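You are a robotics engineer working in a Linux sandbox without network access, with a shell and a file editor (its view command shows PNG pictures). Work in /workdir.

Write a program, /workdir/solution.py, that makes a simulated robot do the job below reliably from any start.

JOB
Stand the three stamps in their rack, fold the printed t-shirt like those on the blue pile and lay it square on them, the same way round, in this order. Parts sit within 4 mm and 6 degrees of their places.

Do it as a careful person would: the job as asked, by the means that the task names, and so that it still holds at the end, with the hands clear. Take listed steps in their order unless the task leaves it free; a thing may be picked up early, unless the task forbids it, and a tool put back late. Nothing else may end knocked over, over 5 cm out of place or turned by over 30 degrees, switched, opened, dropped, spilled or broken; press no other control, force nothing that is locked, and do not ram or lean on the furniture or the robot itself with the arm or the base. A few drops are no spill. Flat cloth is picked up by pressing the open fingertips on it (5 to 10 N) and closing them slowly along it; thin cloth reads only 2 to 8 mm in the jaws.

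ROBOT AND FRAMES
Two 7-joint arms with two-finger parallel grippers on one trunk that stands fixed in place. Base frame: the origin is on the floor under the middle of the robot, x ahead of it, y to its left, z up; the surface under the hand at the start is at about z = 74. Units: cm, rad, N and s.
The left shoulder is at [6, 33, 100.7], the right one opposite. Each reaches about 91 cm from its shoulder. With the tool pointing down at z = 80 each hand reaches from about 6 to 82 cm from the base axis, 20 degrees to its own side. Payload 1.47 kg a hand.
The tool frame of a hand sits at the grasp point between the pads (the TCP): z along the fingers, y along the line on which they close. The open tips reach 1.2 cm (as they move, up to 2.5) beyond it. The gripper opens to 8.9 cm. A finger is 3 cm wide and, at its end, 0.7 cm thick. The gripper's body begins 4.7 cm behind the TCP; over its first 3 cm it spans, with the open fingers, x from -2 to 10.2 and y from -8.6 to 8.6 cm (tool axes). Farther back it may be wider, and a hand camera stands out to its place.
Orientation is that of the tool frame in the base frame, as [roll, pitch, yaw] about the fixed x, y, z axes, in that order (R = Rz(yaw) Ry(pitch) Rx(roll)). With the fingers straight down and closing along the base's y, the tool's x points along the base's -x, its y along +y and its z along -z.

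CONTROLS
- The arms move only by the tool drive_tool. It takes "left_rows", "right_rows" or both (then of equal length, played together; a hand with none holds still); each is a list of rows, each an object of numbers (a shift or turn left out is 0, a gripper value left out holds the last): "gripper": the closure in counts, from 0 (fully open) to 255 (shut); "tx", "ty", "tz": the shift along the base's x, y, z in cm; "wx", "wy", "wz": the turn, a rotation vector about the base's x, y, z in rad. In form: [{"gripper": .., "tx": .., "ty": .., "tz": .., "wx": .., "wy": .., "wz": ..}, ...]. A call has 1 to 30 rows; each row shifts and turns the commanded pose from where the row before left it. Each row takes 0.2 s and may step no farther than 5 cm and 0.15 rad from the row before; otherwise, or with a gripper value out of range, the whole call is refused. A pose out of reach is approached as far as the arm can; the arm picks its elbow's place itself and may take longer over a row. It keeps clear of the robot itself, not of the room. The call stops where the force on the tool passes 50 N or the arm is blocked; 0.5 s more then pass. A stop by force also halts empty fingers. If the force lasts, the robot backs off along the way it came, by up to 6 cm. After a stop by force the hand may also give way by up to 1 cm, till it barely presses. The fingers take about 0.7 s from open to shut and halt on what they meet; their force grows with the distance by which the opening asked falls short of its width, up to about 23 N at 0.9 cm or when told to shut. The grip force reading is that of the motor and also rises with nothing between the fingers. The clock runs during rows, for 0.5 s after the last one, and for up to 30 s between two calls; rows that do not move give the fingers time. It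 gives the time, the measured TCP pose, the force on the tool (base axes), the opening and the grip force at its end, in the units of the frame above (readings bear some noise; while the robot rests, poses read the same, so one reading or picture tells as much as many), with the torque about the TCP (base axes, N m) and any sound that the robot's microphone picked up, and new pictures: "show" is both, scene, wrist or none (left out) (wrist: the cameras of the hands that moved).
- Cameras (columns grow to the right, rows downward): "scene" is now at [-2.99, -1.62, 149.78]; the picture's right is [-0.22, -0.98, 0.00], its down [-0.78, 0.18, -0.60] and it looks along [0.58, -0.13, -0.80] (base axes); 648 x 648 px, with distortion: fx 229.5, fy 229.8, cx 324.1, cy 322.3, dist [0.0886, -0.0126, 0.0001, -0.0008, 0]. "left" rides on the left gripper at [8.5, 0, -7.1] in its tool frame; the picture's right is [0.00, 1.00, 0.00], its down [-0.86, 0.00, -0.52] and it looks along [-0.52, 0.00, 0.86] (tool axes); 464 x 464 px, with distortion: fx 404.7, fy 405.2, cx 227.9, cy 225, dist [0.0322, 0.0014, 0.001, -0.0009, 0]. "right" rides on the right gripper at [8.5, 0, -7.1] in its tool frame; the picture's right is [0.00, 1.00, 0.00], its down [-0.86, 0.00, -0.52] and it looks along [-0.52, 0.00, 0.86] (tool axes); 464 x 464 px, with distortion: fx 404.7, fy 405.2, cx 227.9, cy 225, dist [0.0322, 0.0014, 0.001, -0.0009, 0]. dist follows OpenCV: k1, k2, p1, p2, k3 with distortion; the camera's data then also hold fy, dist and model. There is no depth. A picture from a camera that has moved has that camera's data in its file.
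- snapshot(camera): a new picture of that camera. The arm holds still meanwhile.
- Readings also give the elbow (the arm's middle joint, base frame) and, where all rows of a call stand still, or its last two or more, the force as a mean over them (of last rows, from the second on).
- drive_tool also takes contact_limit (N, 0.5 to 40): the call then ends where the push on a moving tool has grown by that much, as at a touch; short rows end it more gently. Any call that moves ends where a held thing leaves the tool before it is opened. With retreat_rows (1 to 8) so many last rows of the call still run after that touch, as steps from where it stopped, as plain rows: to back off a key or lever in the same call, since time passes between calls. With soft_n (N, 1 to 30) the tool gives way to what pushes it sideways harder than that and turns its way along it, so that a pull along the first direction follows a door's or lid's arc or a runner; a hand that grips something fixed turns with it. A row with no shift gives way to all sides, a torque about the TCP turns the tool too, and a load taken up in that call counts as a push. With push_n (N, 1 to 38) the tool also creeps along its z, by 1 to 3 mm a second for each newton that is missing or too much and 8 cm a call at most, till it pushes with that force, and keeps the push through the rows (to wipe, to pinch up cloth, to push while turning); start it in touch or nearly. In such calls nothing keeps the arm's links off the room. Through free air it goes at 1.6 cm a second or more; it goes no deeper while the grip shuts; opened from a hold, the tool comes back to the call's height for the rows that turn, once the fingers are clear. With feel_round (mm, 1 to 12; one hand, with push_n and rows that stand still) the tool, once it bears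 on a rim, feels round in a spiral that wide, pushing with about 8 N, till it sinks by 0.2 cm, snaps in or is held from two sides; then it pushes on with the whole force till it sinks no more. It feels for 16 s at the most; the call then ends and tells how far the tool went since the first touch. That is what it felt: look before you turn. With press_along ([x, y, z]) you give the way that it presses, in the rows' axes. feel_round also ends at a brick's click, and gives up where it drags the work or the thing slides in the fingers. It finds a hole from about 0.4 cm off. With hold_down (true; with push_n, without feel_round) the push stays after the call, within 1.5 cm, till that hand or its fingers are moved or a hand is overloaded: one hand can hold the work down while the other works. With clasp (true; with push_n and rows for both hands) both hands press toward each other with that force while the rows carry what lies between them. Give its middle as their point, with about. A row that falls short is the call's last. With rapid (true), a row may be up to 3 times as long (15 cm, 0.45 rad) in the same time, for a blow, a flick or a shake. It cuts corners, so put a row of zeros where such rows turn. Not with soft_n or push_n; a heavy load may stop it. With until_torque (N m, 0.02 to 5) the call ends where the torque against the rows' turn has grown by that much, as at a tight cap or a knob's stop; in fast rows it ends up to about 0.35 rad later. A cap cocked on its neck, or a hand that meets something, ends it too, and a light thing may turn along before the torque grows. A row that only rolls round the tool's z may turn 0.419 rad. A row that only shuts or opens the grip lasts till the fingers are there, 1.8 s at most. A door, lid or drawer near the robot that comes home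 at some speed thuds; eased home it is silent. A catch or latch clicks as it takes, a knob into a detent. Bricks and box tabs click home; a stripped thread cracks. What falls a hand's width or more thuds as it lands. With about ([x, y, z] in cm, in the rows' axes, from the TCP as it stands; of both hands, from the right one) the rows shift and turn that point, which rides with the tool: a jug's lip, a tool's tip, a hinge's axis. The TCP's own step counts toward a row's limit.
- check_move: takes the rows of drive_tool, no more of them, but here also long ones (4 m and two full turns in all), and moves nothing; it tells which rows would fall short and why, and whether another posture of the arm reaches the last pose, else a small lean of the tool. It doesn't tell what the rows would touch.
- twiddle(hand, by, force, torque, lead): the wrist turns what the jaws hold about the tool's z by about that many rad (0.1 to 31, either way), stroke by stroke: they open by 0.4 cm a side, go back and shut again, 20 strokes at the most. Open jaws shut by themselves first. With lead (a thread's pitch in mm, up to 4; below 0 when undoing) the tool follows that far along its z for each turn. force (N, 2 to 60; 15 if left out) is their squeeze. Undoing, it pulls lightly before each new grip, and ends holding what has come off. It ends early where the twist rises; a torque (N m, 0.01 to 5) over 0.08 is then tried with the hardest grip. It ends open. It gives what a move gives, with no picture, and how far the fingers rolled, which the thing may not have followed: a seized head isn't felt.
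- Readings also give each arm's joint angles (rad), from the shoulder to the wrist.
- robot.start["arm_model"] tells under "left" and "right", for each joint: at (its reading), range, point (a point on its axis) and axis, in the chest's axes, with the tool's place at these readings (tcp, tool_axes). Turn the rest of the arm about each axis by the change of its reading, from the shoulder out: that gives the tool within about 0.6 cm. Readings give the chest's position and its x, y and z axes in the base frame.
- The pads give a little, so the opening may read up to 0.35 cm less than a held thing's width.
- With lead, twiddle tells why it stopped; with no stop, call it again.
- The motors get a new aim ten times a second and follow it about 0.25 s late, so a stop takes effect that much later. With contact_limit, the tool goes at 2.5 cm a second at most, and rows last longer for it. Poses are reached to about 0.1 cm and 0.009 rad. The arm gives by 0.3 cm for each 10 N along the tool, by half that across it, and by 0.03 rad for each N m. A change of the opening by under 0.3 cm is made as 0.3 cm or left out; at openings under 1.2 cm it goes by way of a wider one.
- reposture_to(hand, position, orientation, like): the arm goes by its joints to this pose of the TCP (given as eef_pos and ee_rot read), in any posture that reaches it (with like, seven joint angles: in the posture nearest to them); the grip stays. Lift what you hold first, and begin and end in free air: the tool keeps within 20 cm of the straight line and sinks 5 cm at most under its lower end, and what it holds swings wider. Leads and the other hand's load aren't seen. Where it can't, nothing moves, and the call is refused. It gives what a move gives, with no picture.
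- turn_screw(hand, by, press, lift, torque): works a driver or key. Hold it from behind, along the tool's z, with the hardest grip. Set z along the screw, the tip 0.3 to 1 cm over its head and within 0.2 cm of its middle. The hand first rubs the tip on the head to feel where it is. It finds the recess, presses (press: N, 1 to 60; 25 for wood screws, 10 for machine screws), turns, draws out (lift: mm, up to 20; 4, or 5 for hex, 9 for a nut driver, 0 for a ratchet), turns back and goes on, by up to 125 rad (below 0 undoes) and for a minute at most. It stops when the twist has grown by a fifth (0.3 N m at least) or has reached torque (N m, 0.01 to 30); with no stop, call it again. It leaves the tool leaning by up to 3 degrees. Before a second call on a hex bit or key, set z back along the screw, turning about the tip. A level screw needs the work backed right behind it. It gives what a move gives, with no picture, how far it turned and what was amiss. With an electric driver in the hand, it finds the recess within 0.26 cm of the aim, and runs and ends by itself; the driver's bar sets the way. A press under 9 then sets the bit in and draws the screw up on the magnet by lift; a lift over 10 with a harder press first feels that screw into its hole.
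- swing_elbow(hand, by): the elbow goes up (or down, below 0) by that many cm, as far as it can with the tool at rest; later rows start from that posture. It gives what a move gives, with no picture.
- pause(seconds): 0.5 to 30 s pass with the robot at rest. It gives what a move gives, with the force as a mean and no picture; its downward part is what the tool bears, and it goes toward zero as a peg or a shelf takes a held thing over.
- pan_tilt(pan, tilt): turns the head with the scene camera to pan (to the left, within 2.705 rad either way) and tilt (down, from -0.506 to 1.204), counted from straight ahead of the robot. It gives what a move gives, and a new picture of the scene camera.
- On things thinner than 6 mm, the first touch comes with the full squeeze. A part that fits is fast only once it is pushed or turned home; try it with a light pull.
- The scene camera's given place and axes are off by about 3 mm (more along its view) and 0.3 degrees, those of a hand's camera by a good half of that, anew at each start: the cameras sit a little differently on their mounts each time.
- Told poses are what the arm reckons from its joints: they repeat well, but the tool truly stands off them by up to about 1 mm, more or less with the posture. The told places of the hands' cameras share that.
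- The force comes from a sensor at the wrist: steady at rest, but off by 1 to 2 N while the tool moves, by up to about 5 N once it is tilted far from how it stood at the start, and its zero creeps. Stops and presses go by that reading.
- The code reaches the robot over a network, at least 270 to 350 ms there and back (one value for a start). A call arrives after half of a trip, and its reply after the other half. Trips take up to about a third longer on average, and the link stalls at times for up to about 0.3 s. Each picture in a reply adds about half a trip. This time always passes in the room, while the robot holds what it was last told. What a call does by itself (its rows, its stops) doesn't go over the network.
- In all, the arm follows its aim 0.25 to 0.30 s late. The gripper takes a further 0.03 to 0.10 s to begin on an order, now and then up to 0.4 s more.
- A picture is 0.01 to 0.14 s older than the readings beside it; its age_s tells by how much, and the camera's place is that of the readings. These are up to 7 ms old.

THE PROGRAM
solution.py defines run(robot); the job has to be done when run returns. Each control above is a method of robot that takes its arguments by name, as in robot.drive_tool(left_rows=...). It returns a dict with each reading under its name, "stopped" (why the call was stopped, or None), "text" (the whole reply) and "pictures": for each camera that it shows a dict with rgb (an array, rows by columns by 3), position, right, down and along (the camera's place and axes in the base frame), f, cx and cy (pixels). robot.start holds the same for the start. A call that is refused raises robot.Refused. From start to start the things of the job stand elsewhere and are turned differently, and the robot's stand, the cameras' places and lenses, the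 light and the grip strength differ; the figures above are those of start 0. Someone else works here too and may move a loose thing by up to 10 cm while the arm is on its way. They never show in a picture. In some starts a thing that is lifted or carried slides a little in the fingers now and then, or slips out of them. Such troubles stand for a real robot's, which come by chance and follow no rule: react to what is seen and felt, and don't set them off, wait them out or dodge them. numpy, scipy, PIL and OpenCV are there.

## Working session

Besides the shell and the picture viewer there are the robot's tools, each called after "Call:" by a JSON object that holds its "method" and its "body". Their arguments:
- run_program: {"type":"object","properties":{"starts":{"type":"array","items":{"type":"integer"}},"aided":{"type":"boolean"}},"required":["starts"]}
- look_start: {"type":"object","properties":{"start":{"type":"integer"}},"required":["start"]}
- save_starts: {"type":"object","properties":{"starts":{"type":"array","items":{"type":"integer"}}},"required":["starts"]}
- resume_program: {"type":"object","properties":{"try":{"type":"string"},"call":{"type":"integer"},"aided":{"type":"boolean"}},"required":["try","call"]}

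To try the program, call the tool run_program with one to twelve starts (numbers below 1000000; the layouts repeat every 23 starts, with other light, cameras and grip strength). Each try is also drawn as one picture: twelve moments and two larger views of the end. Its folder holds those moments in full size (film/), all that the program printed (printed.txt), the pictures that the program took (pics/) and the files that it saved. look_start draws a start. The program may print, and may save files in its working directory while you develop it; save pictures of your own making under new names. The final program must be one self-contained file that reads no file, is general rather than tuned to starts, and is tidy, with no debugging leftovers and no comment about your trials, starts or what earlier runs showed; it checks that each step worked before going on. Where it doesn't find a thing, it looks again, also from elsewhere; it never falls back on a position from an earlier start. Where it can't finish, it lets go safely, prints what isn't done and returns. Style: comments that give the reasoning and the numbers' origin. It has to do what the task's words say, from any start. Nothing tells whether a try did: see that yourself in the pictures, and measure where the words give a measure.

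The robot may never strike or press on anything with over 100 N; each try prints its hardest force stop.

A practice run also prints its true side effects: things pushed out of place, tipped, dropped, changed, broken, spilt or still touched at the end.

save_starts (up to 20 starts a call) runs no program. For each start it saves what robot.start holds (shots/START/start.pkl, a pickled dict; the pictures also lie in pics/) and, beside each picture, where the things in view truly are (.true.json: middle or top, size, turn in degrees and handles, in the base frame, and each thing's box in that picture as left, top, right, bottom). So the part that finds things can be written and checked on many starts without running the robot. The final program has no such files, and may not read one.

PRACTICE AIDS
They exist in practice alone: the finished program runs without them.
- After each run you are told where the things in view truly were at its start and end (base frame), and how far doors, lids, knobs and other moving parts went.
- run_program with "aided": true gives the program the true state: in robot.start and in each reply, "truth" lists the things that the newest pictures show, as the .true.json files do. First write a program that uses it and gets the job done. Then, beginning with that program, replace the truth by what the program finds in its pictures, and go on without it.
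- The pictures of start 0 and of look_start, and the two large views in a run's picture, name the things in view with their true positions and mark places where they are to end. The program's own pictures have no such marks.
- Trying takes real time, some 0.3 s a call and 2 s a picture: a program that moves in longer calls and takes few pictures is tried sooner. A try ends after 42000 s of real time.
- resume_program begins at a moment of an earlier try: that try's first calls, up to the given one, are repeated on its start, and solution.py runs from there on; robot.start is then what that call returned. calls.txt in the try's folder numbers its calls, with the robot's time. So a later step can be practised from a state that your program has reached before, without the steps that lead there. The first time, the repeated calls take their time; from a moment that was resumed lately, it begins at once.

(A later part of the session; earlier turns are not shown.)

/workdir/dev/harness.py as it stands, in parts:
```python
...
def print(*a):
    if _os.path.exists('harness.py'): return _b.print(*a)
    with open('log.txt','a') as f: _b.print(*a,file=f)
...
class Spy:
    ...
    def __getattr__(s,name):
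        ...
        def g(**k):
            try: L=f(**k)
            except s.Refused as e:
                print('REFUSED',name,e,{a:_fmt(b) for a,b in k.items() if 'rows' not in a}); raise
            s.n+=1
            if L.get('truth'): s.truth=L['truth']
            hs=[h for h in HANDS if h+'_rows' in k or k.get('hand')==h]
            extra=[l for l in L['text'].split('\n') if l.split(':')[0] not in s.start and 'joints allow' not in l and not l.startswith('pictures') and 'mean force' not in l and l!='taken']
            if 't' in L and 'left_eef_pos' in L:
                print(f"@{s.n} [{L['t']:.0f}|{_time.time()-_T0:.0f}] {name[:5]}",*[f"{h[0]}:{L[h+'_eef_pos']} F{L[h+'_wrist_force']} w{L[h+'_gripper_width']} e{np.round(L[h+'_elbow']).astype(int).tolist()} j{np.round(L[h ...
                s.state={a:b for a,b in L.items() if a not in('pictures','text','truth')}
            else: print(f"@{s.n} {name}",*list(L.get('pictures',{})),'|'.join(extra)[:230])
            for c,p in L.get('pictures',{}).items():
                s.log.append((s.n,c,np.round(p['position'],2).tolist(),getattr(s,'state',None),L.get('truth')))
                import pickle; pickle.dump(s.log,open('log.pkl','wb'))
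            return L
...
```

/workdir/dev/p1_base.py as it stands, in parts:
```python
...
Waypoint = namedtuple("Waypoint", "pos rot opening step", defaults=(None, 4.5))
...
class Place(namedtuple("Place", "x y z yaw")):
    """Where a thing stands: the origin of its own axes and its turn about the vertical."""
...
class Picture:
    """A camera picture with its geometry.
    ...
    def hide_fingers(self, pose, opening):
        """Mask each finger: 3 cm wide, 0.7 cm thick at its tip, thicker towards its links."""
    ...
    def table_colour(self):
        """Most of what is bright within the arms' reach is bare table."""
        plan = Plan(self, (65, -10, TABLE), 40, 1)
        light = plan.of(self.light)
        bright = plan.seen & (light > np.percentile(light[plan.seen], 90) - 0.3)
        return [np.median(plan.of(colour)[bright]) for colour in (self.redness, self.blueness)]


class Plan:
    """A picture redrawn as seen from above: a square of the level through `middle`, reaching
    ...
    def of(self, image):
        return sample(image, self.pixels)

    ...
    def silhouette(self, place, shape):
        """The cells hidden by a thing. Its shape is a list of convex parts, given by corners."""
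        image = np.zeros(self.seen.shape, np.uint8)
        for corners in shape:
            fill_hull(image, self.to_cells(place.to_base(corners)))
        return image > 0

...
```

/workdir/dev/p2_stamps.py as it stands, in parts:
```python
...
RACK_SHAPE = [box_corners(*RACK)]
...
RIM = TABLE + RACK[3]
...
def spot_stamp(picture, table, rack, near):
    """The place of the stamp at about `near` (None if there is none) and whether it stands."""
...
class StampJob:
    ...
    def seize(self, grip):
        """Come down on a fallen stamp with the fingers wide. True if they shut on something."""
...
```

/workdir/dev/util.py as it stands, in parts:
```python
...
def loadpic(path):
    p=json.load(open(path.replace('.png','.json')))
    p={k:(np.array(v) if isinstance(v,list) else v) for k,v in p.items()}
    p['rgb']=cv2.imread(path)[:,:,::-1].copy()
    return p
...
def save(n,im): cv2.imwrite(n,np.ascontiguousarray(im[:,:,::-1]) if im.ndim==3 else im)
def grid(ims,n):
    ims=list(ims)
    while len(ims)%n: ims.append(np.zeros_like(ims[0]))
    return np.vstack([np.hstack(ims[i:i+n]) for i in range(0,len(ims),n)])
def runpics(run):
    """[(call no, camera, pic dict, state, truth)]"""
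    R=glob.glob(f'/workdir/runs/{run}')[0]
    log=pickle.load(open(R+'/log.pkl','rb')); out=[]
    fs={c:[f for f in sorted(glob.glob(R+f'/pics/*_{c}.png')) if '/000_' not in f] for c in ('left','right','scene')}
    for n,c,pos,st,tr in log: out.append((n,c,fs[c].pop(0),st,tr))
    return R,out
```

Call:
{"method": "run_program", "body": {"starts": [2,3,4,5,6,7,9,12,13,18,19,20], "aided": true}}

```text
start 2: the program ran to its end; ended at 490 s after 181 calls; force stops 0; side effects: none; picture: runs/013_start2/film.png
truly, at the start (base frame, cm): stamp rack middle [73.5, 23.8, 75.0], turned -161.0 degrees; carved stamp middle [58.0, 36.3, 76.3], turned -142.0 degrees; carved stamp middle [43.6, 17.3, 76.3], turned -40.0 degrees; carved stamp middle [63.2, 20.9, 76.3], turned 4.0 degrees; printed t-shirt middle [65.1, -15.0, 74.2], its own corners (two of the hem, then the upper outer ends) [[42.0, 1.7, 74.2], [42.0, -31.6, 74.2], [76.6, -40.2, 74.3], [76.6, 10.2, 74.3]], the middle of its top edge [85.4, -15.0, 74.2], 100% lying open; folded blue t-shirt middle [56.2, -48.6, 77.1], turned -95.0 degrees
truly, at the end (base frame, cm): stamp rack middle [73.3, 23.8, 75.0], turned -161.0 degrees; carved stamp middle [75.1, 22.2, 78.3], turned -160.0 degrees; carved stamp middle [59.4, 22.7, 76.3], turned 102.0 degrees; carved stamp middle [75.4, 17.9, 77.3], turned 20.0 degrees; printed t-shirt middle [65.1, -15.0, 74.2], its own corners (two of the hem, then the upper outer ends) [[42.0, 1.7, 74.2], [42.0, -31.6, 74.2], [76.6, -40.2, 74.3], [76.6, 10.2, 74.3]], the middle of its top edge [85.4, -15.0, 74.2], 100% lying open; folded blue t-shirt middle [56.2, -48.6, 77.1], turned -95.0 degrees

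start 3: the program ran to its end; ended at 480 s after 190 calls; force stops 0; side effects: none; picture: runs/013_start3/film.png
truly, at the start (base frame, cm): stamp rack middle [66.5, 21.9, 75.0], turned -172.0 degrees; carved stamp middle [53.7, 10.3, 76.3], turned 59.0 degrees; carved stamp middle [51.5, 27.2, 76.3], turned 165.0 degrees; carved stamp middle [43.0, 14.1, 76.3], turned -87.0 degrees; printed t-shirt middle [65.1, -15.0, 74.2], its own corners (two of the hem, then the upper outer ends) [[42.0, 1.7, 74.2], [42.0, -31.6, 74.2], [76.6, -40.2, 74.3], [76.6, 10.2, 74.3]], the middle of its top edge [85.4, -15.0, 74.2], 100% lying open
truly, at the end (base frame, cm): stamp rack middle [66.4, 21.9, 75.0], turned -173.0 degrees; carved stamp middle [49.3, 7.9, 76.3], turned -108.0 degrees; carved stamp middle [67.2, 15.7, 77.3], turned -173.0 degrees; carved stamp middle [67.4, 23.1, 78.3], turned 8.0 degrees; printed t-shirt middle [65.1, -15.0, 74.2], its own corners (two of the hem, then the upper outer ends) [[42.0, 1.7, 74.2], [42.0, -31.6, 74.2], [76.6, -40.2, 74.3], [76.6, 10.2, 74.3]], the middle of its top edge [85.4, -15.0, 74.2], 100% lying open

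start 4: the program ran to its end; ended at 580 s after 202 calls; force stops 0; side effects: none; picture: runs/013_start4/film.png
truly, at the start (base frame, cm): stamp rack middle [65.5, 29.1, 75.0], turned -174.0 degrees; carved stamp middle [44.8, 11.5, 76.3], turned 112.0 degrees; carved stamp middle [55.7, -0.6, 76.3], turned -89.0 degrees; carved stamp middle [48.2, 4.2, 76.3], turned -172.0 degrees; printed t-shirt middle [65.1, -25.0, 74.2], its own corners (two of the hem, then the upper outer ends) [[42.0, -8.3, 74.2], [42.0, -41.6, 74.2], [76.6, -50.2, 74.3], [76.6, 0.2, 74.3]], the middle of its top edge [85.4, -25.0, 74.2], 100% lying open
truly, at the end (base frame, cm): stamp rack middle [64.2, 28.2, 75.0], turned -173.0 degrees; carved stamp middle [65.1, 22.1, 77.3], turned -173.0 degrees; carved stamp middle [55.8, 27.6, 76.3], turned 90.0 degrees; carved stamp middle [64.2, 28.1, 77.3], turned 6.0 degrees; printed t-shirt middle [65.1, -25.0, 74.2], its own corners (two of the hem, then the upper outer ends) [[42.0, -8.3, 74.2], [42.0, -41.6, 74.2], [76.6, -50.2, 74.3], [76.6, 0.2, 74.3]], the middle of its top edge [85.4, -25.0, 74.2], 100% lying open

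start 5: the program ran to its end; ended at 381 s after 192 calls; force stops 0; side effects: none; picture: runs/013_start5/film.png
truly, at the start (base frame, cm): stamp rack middle [73.0, 28.8, 75.0], turned 97.0 degrees; carved stamp middle [49.8, 31.0, 76.3], turned -42.0 degrees; carved stamp middle [47.8, 14.5, 76.3], turned -64.0 degrees; carved stamp middle [58.1, 35.7, 76.3], turned -4.0 degrees; printed t-shirt middle [65.1, -10.0, 74.2], its own corners (two of the hem, then the upper outer ends) [[42.0, 6.7, 74.2], [42.0, -26.6, 74.2], [76.6, -35.2, 74.3], [76.6, 15.2, 74.3]], the middle of its top edge [85.4, -10.0, 74.2], 100% lying open
truly, at the end (base frame, cm): stamp rack middle [72.4, 28.7, 75.0], turned 97.0 degrees; carved stamp middle [78.7, 29.5, 77.3], turned 97.0 degrees; carved stamp middle [85.0, 30.1, 76.3], turned -86.0 degrees; carved stamp middle [76.8, 22.1, 75.9], turned 102.0 degrees; printed t-shirt middle [65.1, -10.0, 74.2], its own corners (two of the hem, then the upper outer ends) [[42.0, 6.7, 74.2], [42.0, -26.6, 74.2], [76.6, -35.2, 74.3], [76.6, 15.2, 74.3]], the middle of its top edge [85.4, -10.0, 74.2], 100% lying open; folded blue t-shirt middle [56.0, -43.9, 77.1], turned -99.0 degrees

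start 6: the program ran to its end; ended at 326 s after 170 calls; force stops 0; side effects: none; picture: runs/013_start6/film.png
truly, at the start (base frame, cm): stamp rack middle [71.0, 27.4, 75.0], turned -111.0 degrees; carved stamp middle [70.2, 15.3, 76.3], turned 98.0 degrees; carved stamp middle [57.0, 2.0, 76.3], turned -91.0 degrees; carved stamp middle [51.9, 19.0, 76.3], turned -20.0 degrees; printed t-shirt middle [65.1, -20.0, 74.2], its own corners (two of the hem, then the upper outer ends) [[42.0, -3.3, 74.2], [42.0, -36.6, 74.2], [76.6, -45.2, 74.3], [76.6, 5.2, 74.3]], the middle of its top edge [85.4, -20.0, 74.2], 100% lying open
truly, at the end (base frame, cm): stamp rack middle [70.9, 27.4, 75.0], turned -111.0 degrees; carved stamp middle [76.7, 25.2, 77.3], turned 70.0 degrees; carved stamp middle [43.0, 3.8, 75.9], turned 34.0 degrees; carved stamp middle [72.7, 27.7, 78.5], turned 37.0 degrees; printed t-shirt middle [65.1, -20.0, 74.2], its own corners (two of the hem, then the upper outer ends) [[42.0, -3.3, 74.2], [42.0, -36.6, 74.2], [76.6, -45.2, 74.3], [76.6, 5.2, 74.3]], the middle of its top edge [85.4, -20.0, 74.2], 100% lying open

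start 7: the program ran to its end; ended at 579 s after 202 calls; force stops 0; side effects: ts stamp on the floor; picture: runs/013_start7/film.png
truly, at the start (base frame, cm): stamp rack middle [54.9, 11.7, 75.0], turned -85.0 degrees; carved stamp middle [38.0, 11.6, 76.3], turned -103.0 degrees; carved stamp middle [40.2, -4.3, 76.3], turned 2.0 degrees; carved stamp middle [51.1, -10.3, 76.3], turned -4.0 degrees; printed t-shirt middle [60.1, -30.0, 74.2], its own corners (two of the hem, then the upper outer ends) [[37.0, -13.3, 74.2], [37.0, -46.6, 74.2], [71.6, -55.2, 74.3], [71.6, -4.8, 74.3]], the middle of its top edge [80.4, -30.0, 74.2], 100% lying open
truly, at the end (base frame, cm): stamp rack middle [52.0, 11.7, 75.0], turned -82.0 degrees; carved stamp middle [51.1, -3.0, 76.3], turned 57.0 degrees; carved stamp middle [58.1, 12.4, 77.3], turned -83.0 degrees; printed t-shirt middle [60.1, -30.0, 74.2], its own corners (two of the hem, then the upper outer ends) [[37.0, -13.3, 74.2], [37.0, -46.6, 74.2], [71.6, -55.2, 74.3], [71.6, -4.8, 74.3]], the middle of its top edge [80.4, -30.0, 74.2], 100% lying open

start 9: the program ran to its end; ended at 554 s after 197 calls; force stops 0; side effects: none; picture: runs/013_start9/film.png
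truly, at the start (base frame, cm): stamp rack middle [62.5, 24.0, 75.0], turned 95.0 degrees; carved stamp middle [47.7, 0.7, 76.3], turned -170.0 degrees; carved stamp middle [70.3, 9.9, 76.3], turned -106.0 degrees; carved stamp middle [46.3, 25.6, 76.3], turned -16.0 degrees; printed t-shirt middle [65.1, -20.0, 74.2], its own corners (two of the hem, then the upper outer ends) [[42.0, -3.3, 74.2], [42.0, -36.6, 74.2], [76.6, -45.2, 74.3], [76.6, 5.2, 74.3]], the middle of its top edge [85.4, -20.0, 74.2], 100% lying open
truly, at the end (base frame, cm): stamp rack middle [61.4, 23.9, 75.0], turned 96.0 degrees; carved stamp middle [46.7, 2.1, 76.3], turned -170.0 degrees; carved stamp middle [51.5, 14.9, 75.9], turned 155.0 degrees; carved stamp middle [67.6, 24.5, 77.3], turned -84.0 degrees; printed t-shirt middle [65.1, -20.0, 74.2], its own corners (two of the hem, then the upper outer ends) [[42.0, -3.3, 74.2], [42.0, -36.6, 74.2], [76.6, -45.2, 74.3], [76.6, 5.2, 74.3]], the middle of its top edge [85.4, -20.0, 74.2], 100% lying open; folded blue t-shirt middle [54.4, -56.4, 77.1], turned -77.0 degrees

start 12: the program ran to its end; ended at 516 s after 209 calls; force stops 0; side effects: none; picture: runs/013_start12/film.png
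truly, at the start (base frame, cm): stamp rack middle [60.7, 19.5, 75.0], turned -86.0 degrees; carved stamp middle [54.4, -5.2, 76.3], turned 171.0 degrees; carved stamp middle [57.5, 3.8, 76.3], turned -52.0 degrees; carved stamp middle [65.1, 4.8, 76.3], turned 38.0 degrees; printed t-shirt middle [70.1, -30.0, 74.2], its own corners (two of the hem, then the upper outer ends) [[47.0, -13.3, 74.2], [47.0, -46.6, 74.2], [81.6, -55.2, 74.3], [81.6, -4.8, 74.3]], the middle of its top edge [90.4, -30.0, 74.2], 100% lying open
truly, at the end (base frame, cm): stamp rack middle [60.6, 19.5, 75.0], turned -86.0 degrees; carved stamp middle [62.6, 21.9, 78.6], turned -99.0 degrees; carved stamp middle [59.9, 8.2, 76.3], turned 76.0 degrees; carved stamp middle [58.5, 19.6, 78.3], turned 103.0 degrees; printed t-shirt middle [70.1, -30.0, 74.2], its own corners (two of the hem, then the upper outer ends) [[47.0, -13.3, 74.2], [47.0, -46.6, 74.2], [81.6, -55.2, 74.3], [81.6, -4.8, 74.3]], the middle of its top edge [90.4, -30.0, 74.2], 100% lying open

start 13: the program ran to its end; ended at 617 s after 209 calls; force stops 0; side effects: none; picture: runs/013_start13/film.png
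truly, at the start (base frame, cm): stamp rack middle [67.7, 10.6, 75.0], turned -88.0 degrees; carved stamp middle [59.9, 20.1, 76.3], turned -46.0 degrees; carved stamp middle [45.5, -6.5, 76.3], turned 19.0 degrees; carved stamp middle [58.3, -0.7, 76.3], turned -76.0 degrees; printed t-shirt middle [60.1, -30.0, 74.2], its own corners (two of the hem, then the upper outer ends) [[37.0, -13.3, 74.2], [37.0, -46.6, 74.2], [71.6, -55.2, 74.3], [71.6, -4.8, 74.3]], the middle of its top edge [80.4, -30.0, 74.2], 100% lying open
truly, at the end (base frame, cm): stamp rack middle [65.5, 9.8, 75.0], turned -86.0 degrees; carved stamp middle [71.7, 10.3, 77.3], turned -86.0 degrees; carved stamp middle [44.5, -7.2, 76.3], turned 18.0 degrees; carved stamp middle [68.1, 2.5, 75.9], turned 94.0 degrees; printed t-shirt middle [60.1, -30.0, 74.2], its own corners (two of the hem, then the upper outer ends) [[37.0, -13.3, 74.2], [37.0, -46.6, 74.2], [71.6, -55.2, 74.3], [71.6, -4.8, 74.3]], the middle of its top edge [80.4, -30.0, 74.2], 100% lying open

start 18: the program ran to its end; ended at 338 s after 178 calls; force stops 0; side effects: none; picture: runs/013_start18/film.png
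truly, at the start (base frame, cm): stamp rack middle [69.3, 17.2, 75.0], turned -102.0 degrees; carved stamp middle [47.3, 26.8, 76.3], turned 33.0 degrees; carved stamp middle [50.7, -2.2, 76.3], turned -55.0 degrees; carved stamp middle [41.4, 2.5, 76.3], turned -160.0 degrees; printed t-shirt middle [60.1, -25.0, 74.2], its own corners (two of the hem, then the upper outer ends) [[37.0, -8.3, 74.2], [37.0, -41.6, 74.2], [71.6, -50.2, 74.3], [71.6, 0.2, 74.3]], the middle of its top edge [80.4, -25.0, 74.2], 100% lying open
truly, at the end (base frame, cm): stamp rack middle [69.0, 17.3, 75.0], turned -101.0 degrees; carved stamp middle [75.1, 16.1, 77.3], turned 79.0 degrees; carved stamp middle [44.2, -0.7, 75.9], turned -162.0 degrees; carved stamp middle [62.9, 18.6, 77.4], turned -126.0 degrees; printed t-shirt middle [60.1, -25.0, 74.2], its own corners (two of the hem, then the upper outer ends) [[37.0, -8.3, 74.2], [37.0, -41.6, 74.2], [71.6, -50.2, 74.3], [71.6, 0.2, 74.3]], the middle of its top edge [80.4, -25.0, 74.2], 100% lying open

start 19: the program ran to its end; ended at 351 s after 176 calls; force stops 0; side effects: none; picture: runs/013_start19/film.png
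truly, at the start (base frame, cm): stamp rack middle [60.5, 28.7, 75.0], turned 131.0 degrees; carved stamp middle [49.3, 2.3, 76.3], turned 140.0 degrees; carved stamp middle [71.6, 10.0, 76.3], turned -158.0 degrees; carved stamp middle [67.9, -2.6, 76.3], turned 103.0 degrees; printed t-shirt middle [70.1, -25.0, 74.2], its own corners (two of the hem, then the upper outer ends) [[47.0, -8.3, 74.2], [47.0, -41.6, 74.2], [81.6, -50.2, 74.3], [81.6, 0.2, 74.3]], the middle of its top edge [90.4, -25.0, 74.2], 100% lying open
truly, at the end (base frame, cm): stamp rack middle [59.9, 28.7, 75.0], turned 131.0 degrees; carved stamp middle [64.7, 32.8, 77.3], turned 131.0 degrees; carved stamp middle [60.0, 28.7, 77.3], turned 132.0 degrees; carved stamp middle [72.9, 39.0, 75.9], turned 125.0 degrees; printed t-shirt middle [70.1, -25.0, 74.2], its own corners (two of the hem, then the upper outer ends) [[47.0, -8.3, 74.2], [47.0, -41.6, 74.2], [81.6, -50.2, 74.3], [81.6, 0.2, 74.3]], the middle of its top edge [90.4, -25.0, 74.2], 100% lying open

start 20: the program ran to its end; ended at 184 s after 60 calls; force stops 0; side effects: none; picture: runs/013_start20/film.png
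truly, at the start (base frame, cm): stamp rack middle [65.5, 32.0, 75.0], turned 27.0 degrees; carved stamp middle [38.5, 33.8, 76.3], turned 22.0 degrees; carved stamp middle [53.2, 17.2, 76.3], turned -131.0 degrees; carved stamp middle [42.7, 10.9, 76.3], turned -99.0 degrees; printed t-shirt middle [60.1, -10.0, 74.2], its own corners (two of the hem, then the upper outer ends) [[37.0, 6.7, 74.2], [37.0, -26.6, 74.2], [71.6, -35.2, 74.3], [71.6, 15.2, 74.3]], the middle of its top edge [80.4, -10.0, 74.2], 100% lying open
truly, at the end (base frame, cm): stamp rack middle [65.1, 32.1, 75.0], turned 27.0 degrees; carved stamp middle [62.3, 37.6, 77.3], turned 26.0 degrees; carved stamp middle [65.0, 31.5, 77.9], turned -61.0 degrees; carved stamp middle [68.0, 26.6, 77.3], turned 27.0 degrees; printed t-shirt middle [60.1, -10.0, 74.2], its own corners (two of the hem, then the upper outer ends) [[37.0, 6.7, 74.2], [37.0, -26.6, 74.2], [71.6, -35.2, 74.3], [71.6, 15.2, 74.3]], the middle of its top edge [80.4, -10.0, 74.2], 100% lying open
```

```bash
cd /workdir/dev && cat > ev.py <<'EOF'
# one line of events per start
import sys,re,glob
for R in sorted(glob.glob(f'/workdir/runs/{sys.argv[1]}_start*'),key=lambda r:int(r.split('start')[1])):
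    out=[]; n=0; hs=[]
    for l in open(R+'/log.txt'):
        if l.startswith('SHIRT'): break
        m=re.match(r'@(\d+)',l)
        if m:
            n=m.group(1)
            if 'left the tool' in l: out.append('LEFT')
            elif 'stopped' in l and 'as much as' not in l or 'short' in l: out.append(f'STOP@{n}')
            continue
        w=l.split()
        if l.startswith('   #'):
            if w[1]=='handle':
                hs.append(w[2][1:])
                if len(hs)==3: out.append(f'|@{n} h'+''.join(hs)); hs=[]
            elif w[1]=='spot_stamp': out.append(f'sp({w[-2]},{w[-1]})')
            elif w[1]=='fallen': out.append(f'fall({w[-1]})@{n}')
            elif w[1]=='on': out.append(f'onrack({w[3]})')
            elif w[1]=='down': out.append(f'dn({w[2]})')
            elif w[1] in('pick','pocket') and float(w[-1])<0.5: out.append(f'{w[1]}({w[-1]})')
            elif w[1]=='slid' and abs(float(w[2]))>1: out.append(f'slid({w[2]})')
            elif w[1]=='seize': out.append(f'seize({w[2]})')
        else: out.append(l.strip()[:40])
    print(R.split('start')[1]+':',' '.join(out)[:int(sys.argv[2]) if len(sys.argv)>2 else 2000])
EOF
python3 ev.py 013 560
```

```text
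2: |@6 h.12.12.15 sp(0.81,0.69) DROPPED |@19 h.13.12.18 sp(0.84,0.67) dn(0.0) |@32 h.6.12.16 sp(0.82,0.68) DROPPED |@45 h.59.22.13 sp(0.19,0.41) fall(0.47)@49 |@59 h.54.21.15 sp(0.25,0.41) fall(0.58)@63 |@73 h.53.22.14 sp(0.84,0.67) dn(5.57) DROPPED |@88 h.54.18.13 sp(0.21,0.44) fall(0.51)@92 |@102 h.58.21.16 sp(0.79,0.68) pocket(0.41) |@117 h.54.21.13 sp(0.8,0.67) pocket(0.41) |@132 h.57.23.16 sp(0.8,0.67) pocket(0.43) dn(5.56) pocket(0.4) |@149 h.57.21.13 sp(0.78,0.68) pocket(0.41) |@164 h.59.18.14 sp(0.79,0.68) pocket(0.41) |@179 h.56.19.14 TROUBLE only 
3: |@6 h.24.1.17 sp(0.8,0.73) DROPPED |@19 h.23.16.16 sp(0.8,0.69) dn(-0.06) |@32 h.6.15.2 sp(0.79,0.72) DROPPED |@45 h.58.27.22 sp(0.26,0.47) fall(0.58)@49 |@59 h.55.26.19 sp(0.22,0.49) fall(0.5)@63 |@73 h.6.27.22 sp(0.82,0.67) slid(-9.0) |@88 h.56.23.21 sp(0.83,0.67) DROPPED |@101 h.56.26.24 sp(0.54,0.44) fall(0.72)@105 |@116 h.58.28.2 sp(0.83,0.7) dn(5.62) dn(5.51) |@134 h.52.25.21 sp(0.83,0.7) dn(5.65) dn(5.52) |@152 h.55.26.19 sp(0.83,0.71) dn(5.67) dn(5.53) |@170 h.57.26.19 sp(0.83,0.7) dn(5.6) dn(5.51) |@188 h.58.26.22 TROUBLE only 1 of the stamps ar
4: |@6 h.25.17.17 sp(0.83,0.7) DROPPED |@19 h.16.12.17 sp(0.86,0.74) dn(0.0) |@32 h.67.13.18 sp(0.82,0.73) DROPPED |@45 h.61.15.29 sp(0.33,0.41) fall(0.67)@49 |@60 h.62.18.29 sp(0.82,0.71) dn(5.17) DROPPED |@75 h.52.13.14 sp(0.84,0.7) slid(14.0) dn(0.99) slid(5.0) dn(0.36) |@93 h.58.19.16 sp(0.85,0.69) slid(13.0) dn(0.94) slid(7.0) dn(0.51) |@111 h.56.13.21 sp(0.86,0.7) slid(14.0) dn(1.01) slid(7.0) dn(0.51) |@129 h.64.13.17 sp(0.84,0.69) slid(15.0) dn(1.08) slid(11.0) dn(0.79) |@147 h.66.15.19 sp(0.85,0.71) slid(14.0) dn(1.0) slid(10.0) dn(0.72) |@165 h.63
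5: |@6 h.14.22.19 sp(0.81,0.67) DROPPED |@19 h.14.22.2 sp(0.75,0.65) slid(7.0) dn(0.5) DROPPED |@34 h.13.21.18 sp(0.79,0.68) slid(-7.0) |@49 h.12.22.2 sp(0.78,0.69) DROPPED |@63 h.11.2.19 sp(0.79,0.66) slid(6.0) dn(0.42) slid(2.0) dn(0.14) |@78 h.48.22.18 sp(0.16,0.45) fall(0.34)@82 onrack(0.21) |@94 h.44.21.22 sp(0.16,0.44) fall(0.36)@98 onrack(0.22) |@110 h.53.21.18 sp(0.2,0.43) fall(0.35)@114 onrack(0.22) |@126 h.49.21.2 sp(0.2,0.47) fall(0.36)@130 onrack(0.21) |@142 h.47.21.19 sp(0.21,0.41) fall(0.35)@146 onrack(0.22) |@158 h.46.21.19 sp(0.21,0.45) fall
6: |@6 h.16.2.2 sp(0.81,0.73) DROPPED |@19 h.16.2.2 sp(0.83,0.7) dn(-0.01) |@32 h.56.19.19 sp(0.82,0.71) |@42 h.6.19.2 sp(0.83,0.71) DROPPED |@55 h.56.22.2 sp(0.29,0.4) fall(0.64)@59 LEFT |@70 h.61.21.19 sp(0.32,0.43) fall(0.49)@74 |@84 h.56.23.18 onrack(0.37) |@98 h.55.2.19 onrack(0.38) |@112 h.62.23.19 onrack(0.37) |@126 h.58.21.18 onrack(0.38) |@140 h.57.21.19 onrack(0.37) |@154 h.63.22.2 onrack(0.38) |@168 h.62.21.19 TROUBLE only 1 of the stamps are in the 
7: |@6 h.08.19.2 sp(0.84,0.63) DROPPED |@19 h.09.2.21 sp(0.86,0.64) slid(13.0) dn(0.96) DROPPED |@34 h.18.2.16 sp(0.86,0.64) dn(0.0) |@47 h.47.19.2 sp(0.83,0.65) DROPPED |@60 h.51.2.21 sp(0.15,0.47) fall(0.37)@64 sp(0.17,0.41) fall(0.45)@68 |@78 h.56.19.21 sp(0.22,0.42) fall(0.51)@82 |@92 h.53.19.21 sp(0.86,0.64) slid(14.0) dn(0.98) slid(14.0) dn(0.95) |@110 h.49.19.15 sp(0.87,0.66) slid(14.0) dn(1.01) slid(13.0) dn(0.95) |@128 h.52.2.15 sp(0.86,0.65) slid(14.0) dn(1.02) slid(14.0) dn(1.01) |@146 h.47.22.15 sp(0.84,0.65) slid(14.0) dn(1.02) slid(11.0) dn(0.
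9: |@6 h.11.2.19 sp(0.86,0.67) STOP@15 DROPPED STOP@18 |@22 h.12.2.21 sp(0.86,0.65) slid(-11.0) |@37 h.15.2.23 sp(0.86,0.66) DROPPED |@50 h.11.19.21 sp(0.86,0.66) dn(0.02) |@63 h.54.2.21 sp(0.53,0.44) fall(0.76)@67 |@78 h.55.2.21 sp(0.87,0.65) DROPPED |@91 h.61.21.2 sp(0.86,0.69) slid(14.0) dn(0.98) slid(14.0) dn(1.0) |@109 h.54.2.2 sp(0.23,0.48) fall(0.55)@113 |@123 h.58.21.22 sp(0.85,0.68) slid(13.0) dn(0.97) slid(14.0) dn(1.0) |@141 h.56.19.2 sp(0.85,0.69) slid(14.0) dn(1.0) slid(14.0) dn(1.02) |@159 h.52.19.16 sp(0.86,0.71) slid(14.0) dn(1.0) slid(14.0)
12: |@6 h.16.24.21 sp(0.84,0.74) DROPPED |@19 h.36.32.23 sp(0.83,0.73) dn(5.6) DROPPED |@34 h.14.33.25 sp(0.83,0.72) slid(12.0) dn(0.87) DROPPED |@49 h.29.41.27 sp(0.22,0.46) fall(0.51)@53 |@63 h.26.42.25 sp(0.83,0.74) dn(5.45) dn(5.18) |@81 h.32.42.21 sp(0.82,0.73) dn(5.39) dn(5.09) |@99 h.31.44.22 sp(0.84,0.74) dn(5.34) dn(5.14) |@117 h.29.46.24 sp(0.83,0.74) dn(5.38) dn(5.09) |@135 h.29.45.24 sp(0.83,0.73) dn(5.38) dn(5.13) |@153 h.27.38.22 sp(0.83,0.74) dn(5.29) dn(5.05) |@171 h.26.4.24 sp(0.82,0.73) dn(5.34) dn(5.02) |@189 h.17.46.24 sp(0.83,0.71) dn(5.
13: |@6 h.11.19.16 sp(0.85,0.71) DROPPED |@19 h.12.19.16 sp(0.78,0.67) dn(0.02) |@32 h.55.2.18 sp(0.78,0.73) DROPPED |@45 h.53.21.23 sp(0.82,0.73) slid(13.0) dn(0.94) STOP@56 DROPPED |@63 h.52.18.2 sp(0.82,0.74) slid(14.0) dn(1.0) slid(14.0) dn(1.0) |@81 h.57.2.17 sp(0.82,0.73) slid(14.0) dn(0.99) slid(14.0) dn(0.97) |@99 h.51.2.16 sp(0.81,0.74) slid(13.0) dn(0.94) slid(13.0) dn(0.91) |@117 h.51.19.16 sp(0.82,0.74) slid(13.0) dn(0.94) slid(13.0) dn(0.94) |@135 h.53.19.16 sp(0.82,0.73) slid(14.0) dn(1.02) slid(13.0) dn(0.96) |@153 h.57.22.17 sp(0.81,0.74) sli
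18: |@6 h.18.2.18 sp(0.89,0.71) DROPPED |@19 h.18.22.23 sp(0.9,0.71) slid(4.0) dn(0.31) |@32 h.6.22.23 sp(0.89,0.74) DROPPED |@45 h.56.23.32 sp(0.21,0.5) fall(0.51)@49 |@59 h.58.23.32 onrack(0.46) |@78 h.61.2.39 onrack(0.35) |@92 h.61.22.4 onrack(0.33) |@106 h.54.21.4 onrack(0.34) |@120 h.59.21.41 onrack(0.33) |@134 h.67.21.39 onrack(0.34) |@148 h.63.21.41 onrack(0.35) |@162 h.52.21.41 onrack(0.33) |@176 h.64.21.4 TROUBLE only 2 of the stamps are in the 
19: |@6 h.15.22.19 sp(0.79,0.66) DROPPED |@19 h.13.21.21 sp(0.84,0.68) slid(13.0) dn(0.94) DROPPED |@34 h.13.22.22 sp(0.85,0.64) dn(0.01) |@47 h.45.23.2 sp(0.84,0.65) STOP@56 DROPPED |@63 h.49.21.21 sp(0.84,0.64) dn(0.02) |@76 h.45.39.17 onrack(0.17) |@90 h.55.48.22 onrack(0.16) |@104 h.53.54.22 onrack(0.16) |@118 h.54.42.21 onrack(0.16) |@132 h.46.51.22 onrack(0.16) |@146 h.45.45.22 onrack(0.16) |@160 h.4.46.21 onrack(0.16) |@174 h.49.45.17 TROUBLE only 2 of the stamps are in the 
20: |@6 h.21.15.24 sp(0.81,0.71) DROPPED |@19 h.18.18.19 sp(0.85,0.71) dn(0.01) |@32 h.6.14.18 sp(0.88,0.72) DROPPED |@45 h.55.5.16 sp(0.86,0.75) dn(0.08) |@58 h.58.45.76
```

```bash
cd /workdir/dev && cat > t11.py <<'EOF'
from util import *
import sys,re
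exec(''.join(open(f).read() for f in ('p1_base.py','p2_stamps.py','harness.py')))
def getpic(run,n,cam='left'):
    R,L=runpics(run); tc=Picture(loadpic(R+f'/pics/000_{cam}.png')).table_colour()
    for m,c,f,st,tr in L:
        if m==n and c==cam:
            d=loadpic(f); P=Picture(d,tc); P.rgb=d['rgb']; P.truth=tr; P.st=st
            if cam!='scene':
                P.pose=Waypoint(np.array(st[cam+'_eef_pos']),Rotation.from_euler('xyz',st[cam+'_ee_rot']).as_matrix()); P.hide_fingers(P.pose,st[cam+'_gripper_width'])
            return P
def racks(run):
    t=open(f'/workdir/runs/{run}/log.txt').read()
    return {int(n):Place(*eval(p)) for n,p in re.findall(r'@(\d+) [^\n]*\n   # rack (\[.*\])',t)}
if __name__=='__main__':
    ims=[]
    for s,n in ((2,102),(3,101),(6,84),(12,63),(18,59),(18,92),(20,58),(19,160),(7,47),(4,45),(13,45),(5,78)):
        run=f'013_start{s}'; P=getpic(run,n); rack=racks(run)[n]
        plan=Plan(P,(*rack[:2],RIM+1),12.5,10); light=plan.of(P.light); near=plan.silhouette(rack,RACK_SHAPE)
        ref=np.percentile(light[near],80)
        rgb=np.stack([plan.of(P.rgb[...,i].astype(float)) for i in range(3)],-1).astype(np.uint8)
        f=lambda a,lo,hi: cv2.applyColorMap((np.clip((a-lo)/(hi-lo),0,1)*255).astype(np.uint8),cv2.COLORMAP_JET)[...,::-1]
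        ims+=[rgb,f(light-ref,-1.2,0.4),f(plan.of(P.blueness),-.6,.2)]
    save('a.png',grid(ims,6))
EOF
python3 t11.py
```

```text
(no output)
```

View /workdir/dev/a.png

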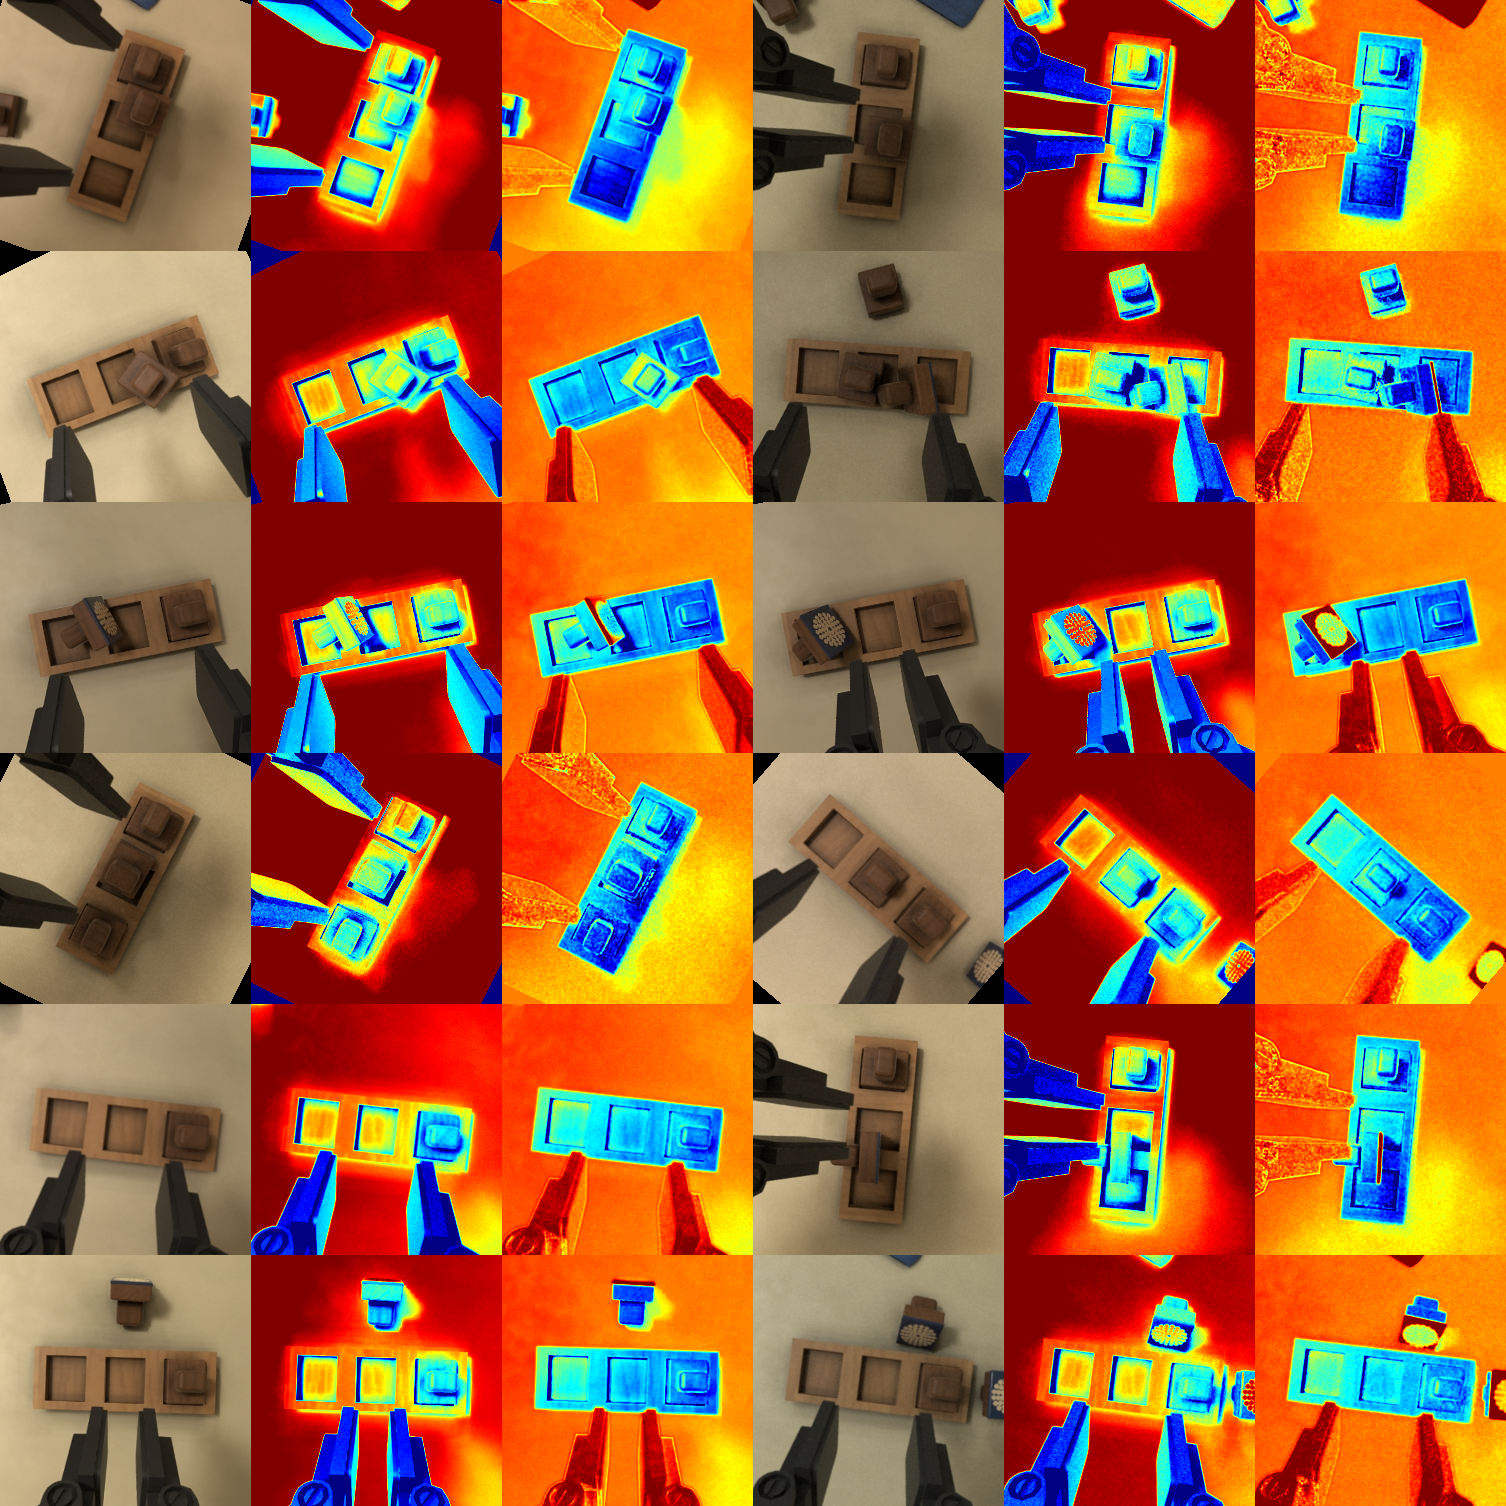

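```bash
cd /workdir/dev && cat > t12.py <<'EOF'
from t11 import *
ims=[]
for R in sorted(glob.glob(f'/workdir/runs/{sys.argv[1]}_start*')):
    run=R.split('/')[-1]; t=open(R+'/log.txt').read(); _,L=runpics(run)
    for n,p,sc in re.findall(r'@(\d+) [^\n]*\n   # spot_stamp.*\n   # fallen (\[.*\]) (.*)',t):
        n=int(n); p=eval(p)
        if float(sc)<float(sys.argv[2]): continue
        seq=[l for l in L if l[0]>=n and l[1]=='left'][:3]; nxt=[l for l in L if l[0]>seq[-1][0] and l[1]=='scene'][:1]
        out=[]; at=np.array(p[:2])
        for k,(m,c,f,st,tr) in enumerate(seq+nxt):
            if k in(1,2): at=np.array(st['left_eef_pos'][:2])
            S=[x for x in tr if x['name']=='carved stamp']
            h=min(S,key=lambda s:np.linalg.norm(s['centre'][:2]-at)) if S else None
            out.append(f"{h['centre']} y{h['yaw']:.0f} t{h['tilt']}"+(f" w{st['left_gripper_width']}" if k==1 else '') if h else '-')
            if k<3:
                im=cv2.resize((255*(loadpic(f)['rgb']/255.)**.7).astype(np.uint8),(170,170),interpolation=cv2.INTER_AREA); cv2.putText(im,f'{run[9:]}@{m}',(3,14),0,.45,(255,0,0),1); ims.append(im)
        print(run[9:],n,p[:2],p[3],'|',' > '.join(out))
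save('a.png',grid(ims,9))
EOF
python3 t12.py 013 0.4
```

```text
12 53 [64.0, 10.38] 75.0 | [64.4, 10.7, 75.9] y-101 t115 > [64.1, 10.8, 75.9] y-105 t115 w4.0 > [61.3, 11.3, 84.0] y75 t35 > [61.1, 10.3, 76.3] y75 t0
18 49 [50.67, 0.46] 110.0 | [50.5, 0.8, 75.9] y107 t115 > [50.4, 0.8, 75.9] y108 t115 w4.03 > [44.1, -0.7, 83.4] y-161 t115 > [44.2, -0.7, 75.9] y-162 t115
2 49 [63.08, 25.96] 210.0 | [62.9, 25.7, 75.9] y-57 t102 > [62.9, 25.7, 75.9] y-57 t102 w4.62 > [62.0, 20.0, 83.5] y-147 t102 > [62.0, 20.0, 75.9] y-147 t102
2 63 [62.0, 19.75] 120.0 | [62.0, 20.0, 75.9] y-147 t102 > [61.8, 20.0, 75.9] y-149 t102 w4.62 > [59.5, 17.3, 84.0] y-180 t23 > [59.5, 17.3, 76.3] y-180 t0
2 92 [63.25, 24.42] 100.0 | [63.3, 24.9, 75.9] y-83 t115 > [63.2, 24.9, 75.9] y-82 t115 w4.03 > [59.2, 23.8, 84.1] y100 t35 > [59.3, 22.6, 76.3] y100 t0
3 49 [55.67, 1.67] 135.0 | [55.5, 2.0, 76.0] y-131 t104 > [55.4, 1.9, 76.0] y-133 t105 w4.64 > [53.4, 8.3, 83.5] y-43 t105 > [53.5, 8.3, 75.9] y-44 t102
3 63 [53.71, 8.42] 220.0 | [53.5, 8.3, 75.9] y-44 t102 > [53.5, 8.2, 75.9] y-47 t102 w4.68 > [48.1, 6.5, 84.1] y-20 t22 > [48.1, 6.7, 76.3] y-21 t0
3 105 [55.29, 7.42] 65.0 | [55.9, 8.8, 76.3] y66 t90 > [55.9, 8.8, 76.3] y155 t90 w3.99 > [51.5, 9.7, 85.5] y-115 t11 > [50.8, 8.9, 76.3] y-110 t0
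4 49 [63.17, 11.67] 300.0 | [63.6, 11.2, 75.9] y29 t102 > [63.6, 11.2, 75.9] y29 t102 w4.6 > [60.5, 10.4, 84.2] y31 t22 > [60.4, 10.6, 76.3] y31 t0
4 190 [73.12, 34.04] 240.0 | [73.2, 34.0, 75.9] y-121 t115 > [73.1, 34.0, 75.9] y-120 t115 w4.0 > [55.8, 26.7, 83.9] y90 t35 > [55.8, 27.6, 76.3] y90 t0
6 59 [50.17, 11.08] 320.0 | [50.7, 10.9, 75.9] y-129 t102 > [50.6, 10.7, 75.9] y-129 t102 w4.6 > [40.2, 14.0, 75.9] y-54 t114 > [39.5, 13.3, 75.9] y-55 t115
6 74 [39.08, 12.96] 125.0 | [39.5, 13.3, 75.9] y-55 t115 > [39.1, 13.1, 75.9] y-57 t115 w4.0 > [43.0, 3.9, 83.5] y34 t115 > [43.0, 3.8, 75.9] y34 t115
7 68 [54.38, -2.46] 175.0 | [53.9, -2.2, 75.9] y-4 t115 > [53.8, -2.4, 75.9] y-6 t115 w3.99 > [49.4, 3.1, 83.6] y-95 t115 > [49.4, 3.1, 75.9] y-96 t115
7 82 [49.38, 2.54] 85.0 | [49.4, 3.1, 75.9] y-96 t115 > [49.4, 3.0, 75.9] y-95 t115 w3.99 > [51.1, -1.4, 84.1] y56 t35 > [50.5, -2.3, 76.3] y55 t0
9 67 [71.75, 35.21] 255.0 | [71.4, 34.3, 76.3] y76 t90 > [71.5, 34.3, 76.3] y99 t90 w4.01 > [61.6, 31.8, 84.6] y-105 t11 > [61.8, 32.0, 76.3] y-102 t0
9 113 [56.75, 13.17] 155.0 | [56.6, 13.6, 75.9] y70 t102 > [56.4, 13.3, 75.9] y66 t101 w4.61 > [51.5, 14.9, 83.4] y156 t101 > [51.5, 14.9, 75.9] y155 t102
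```

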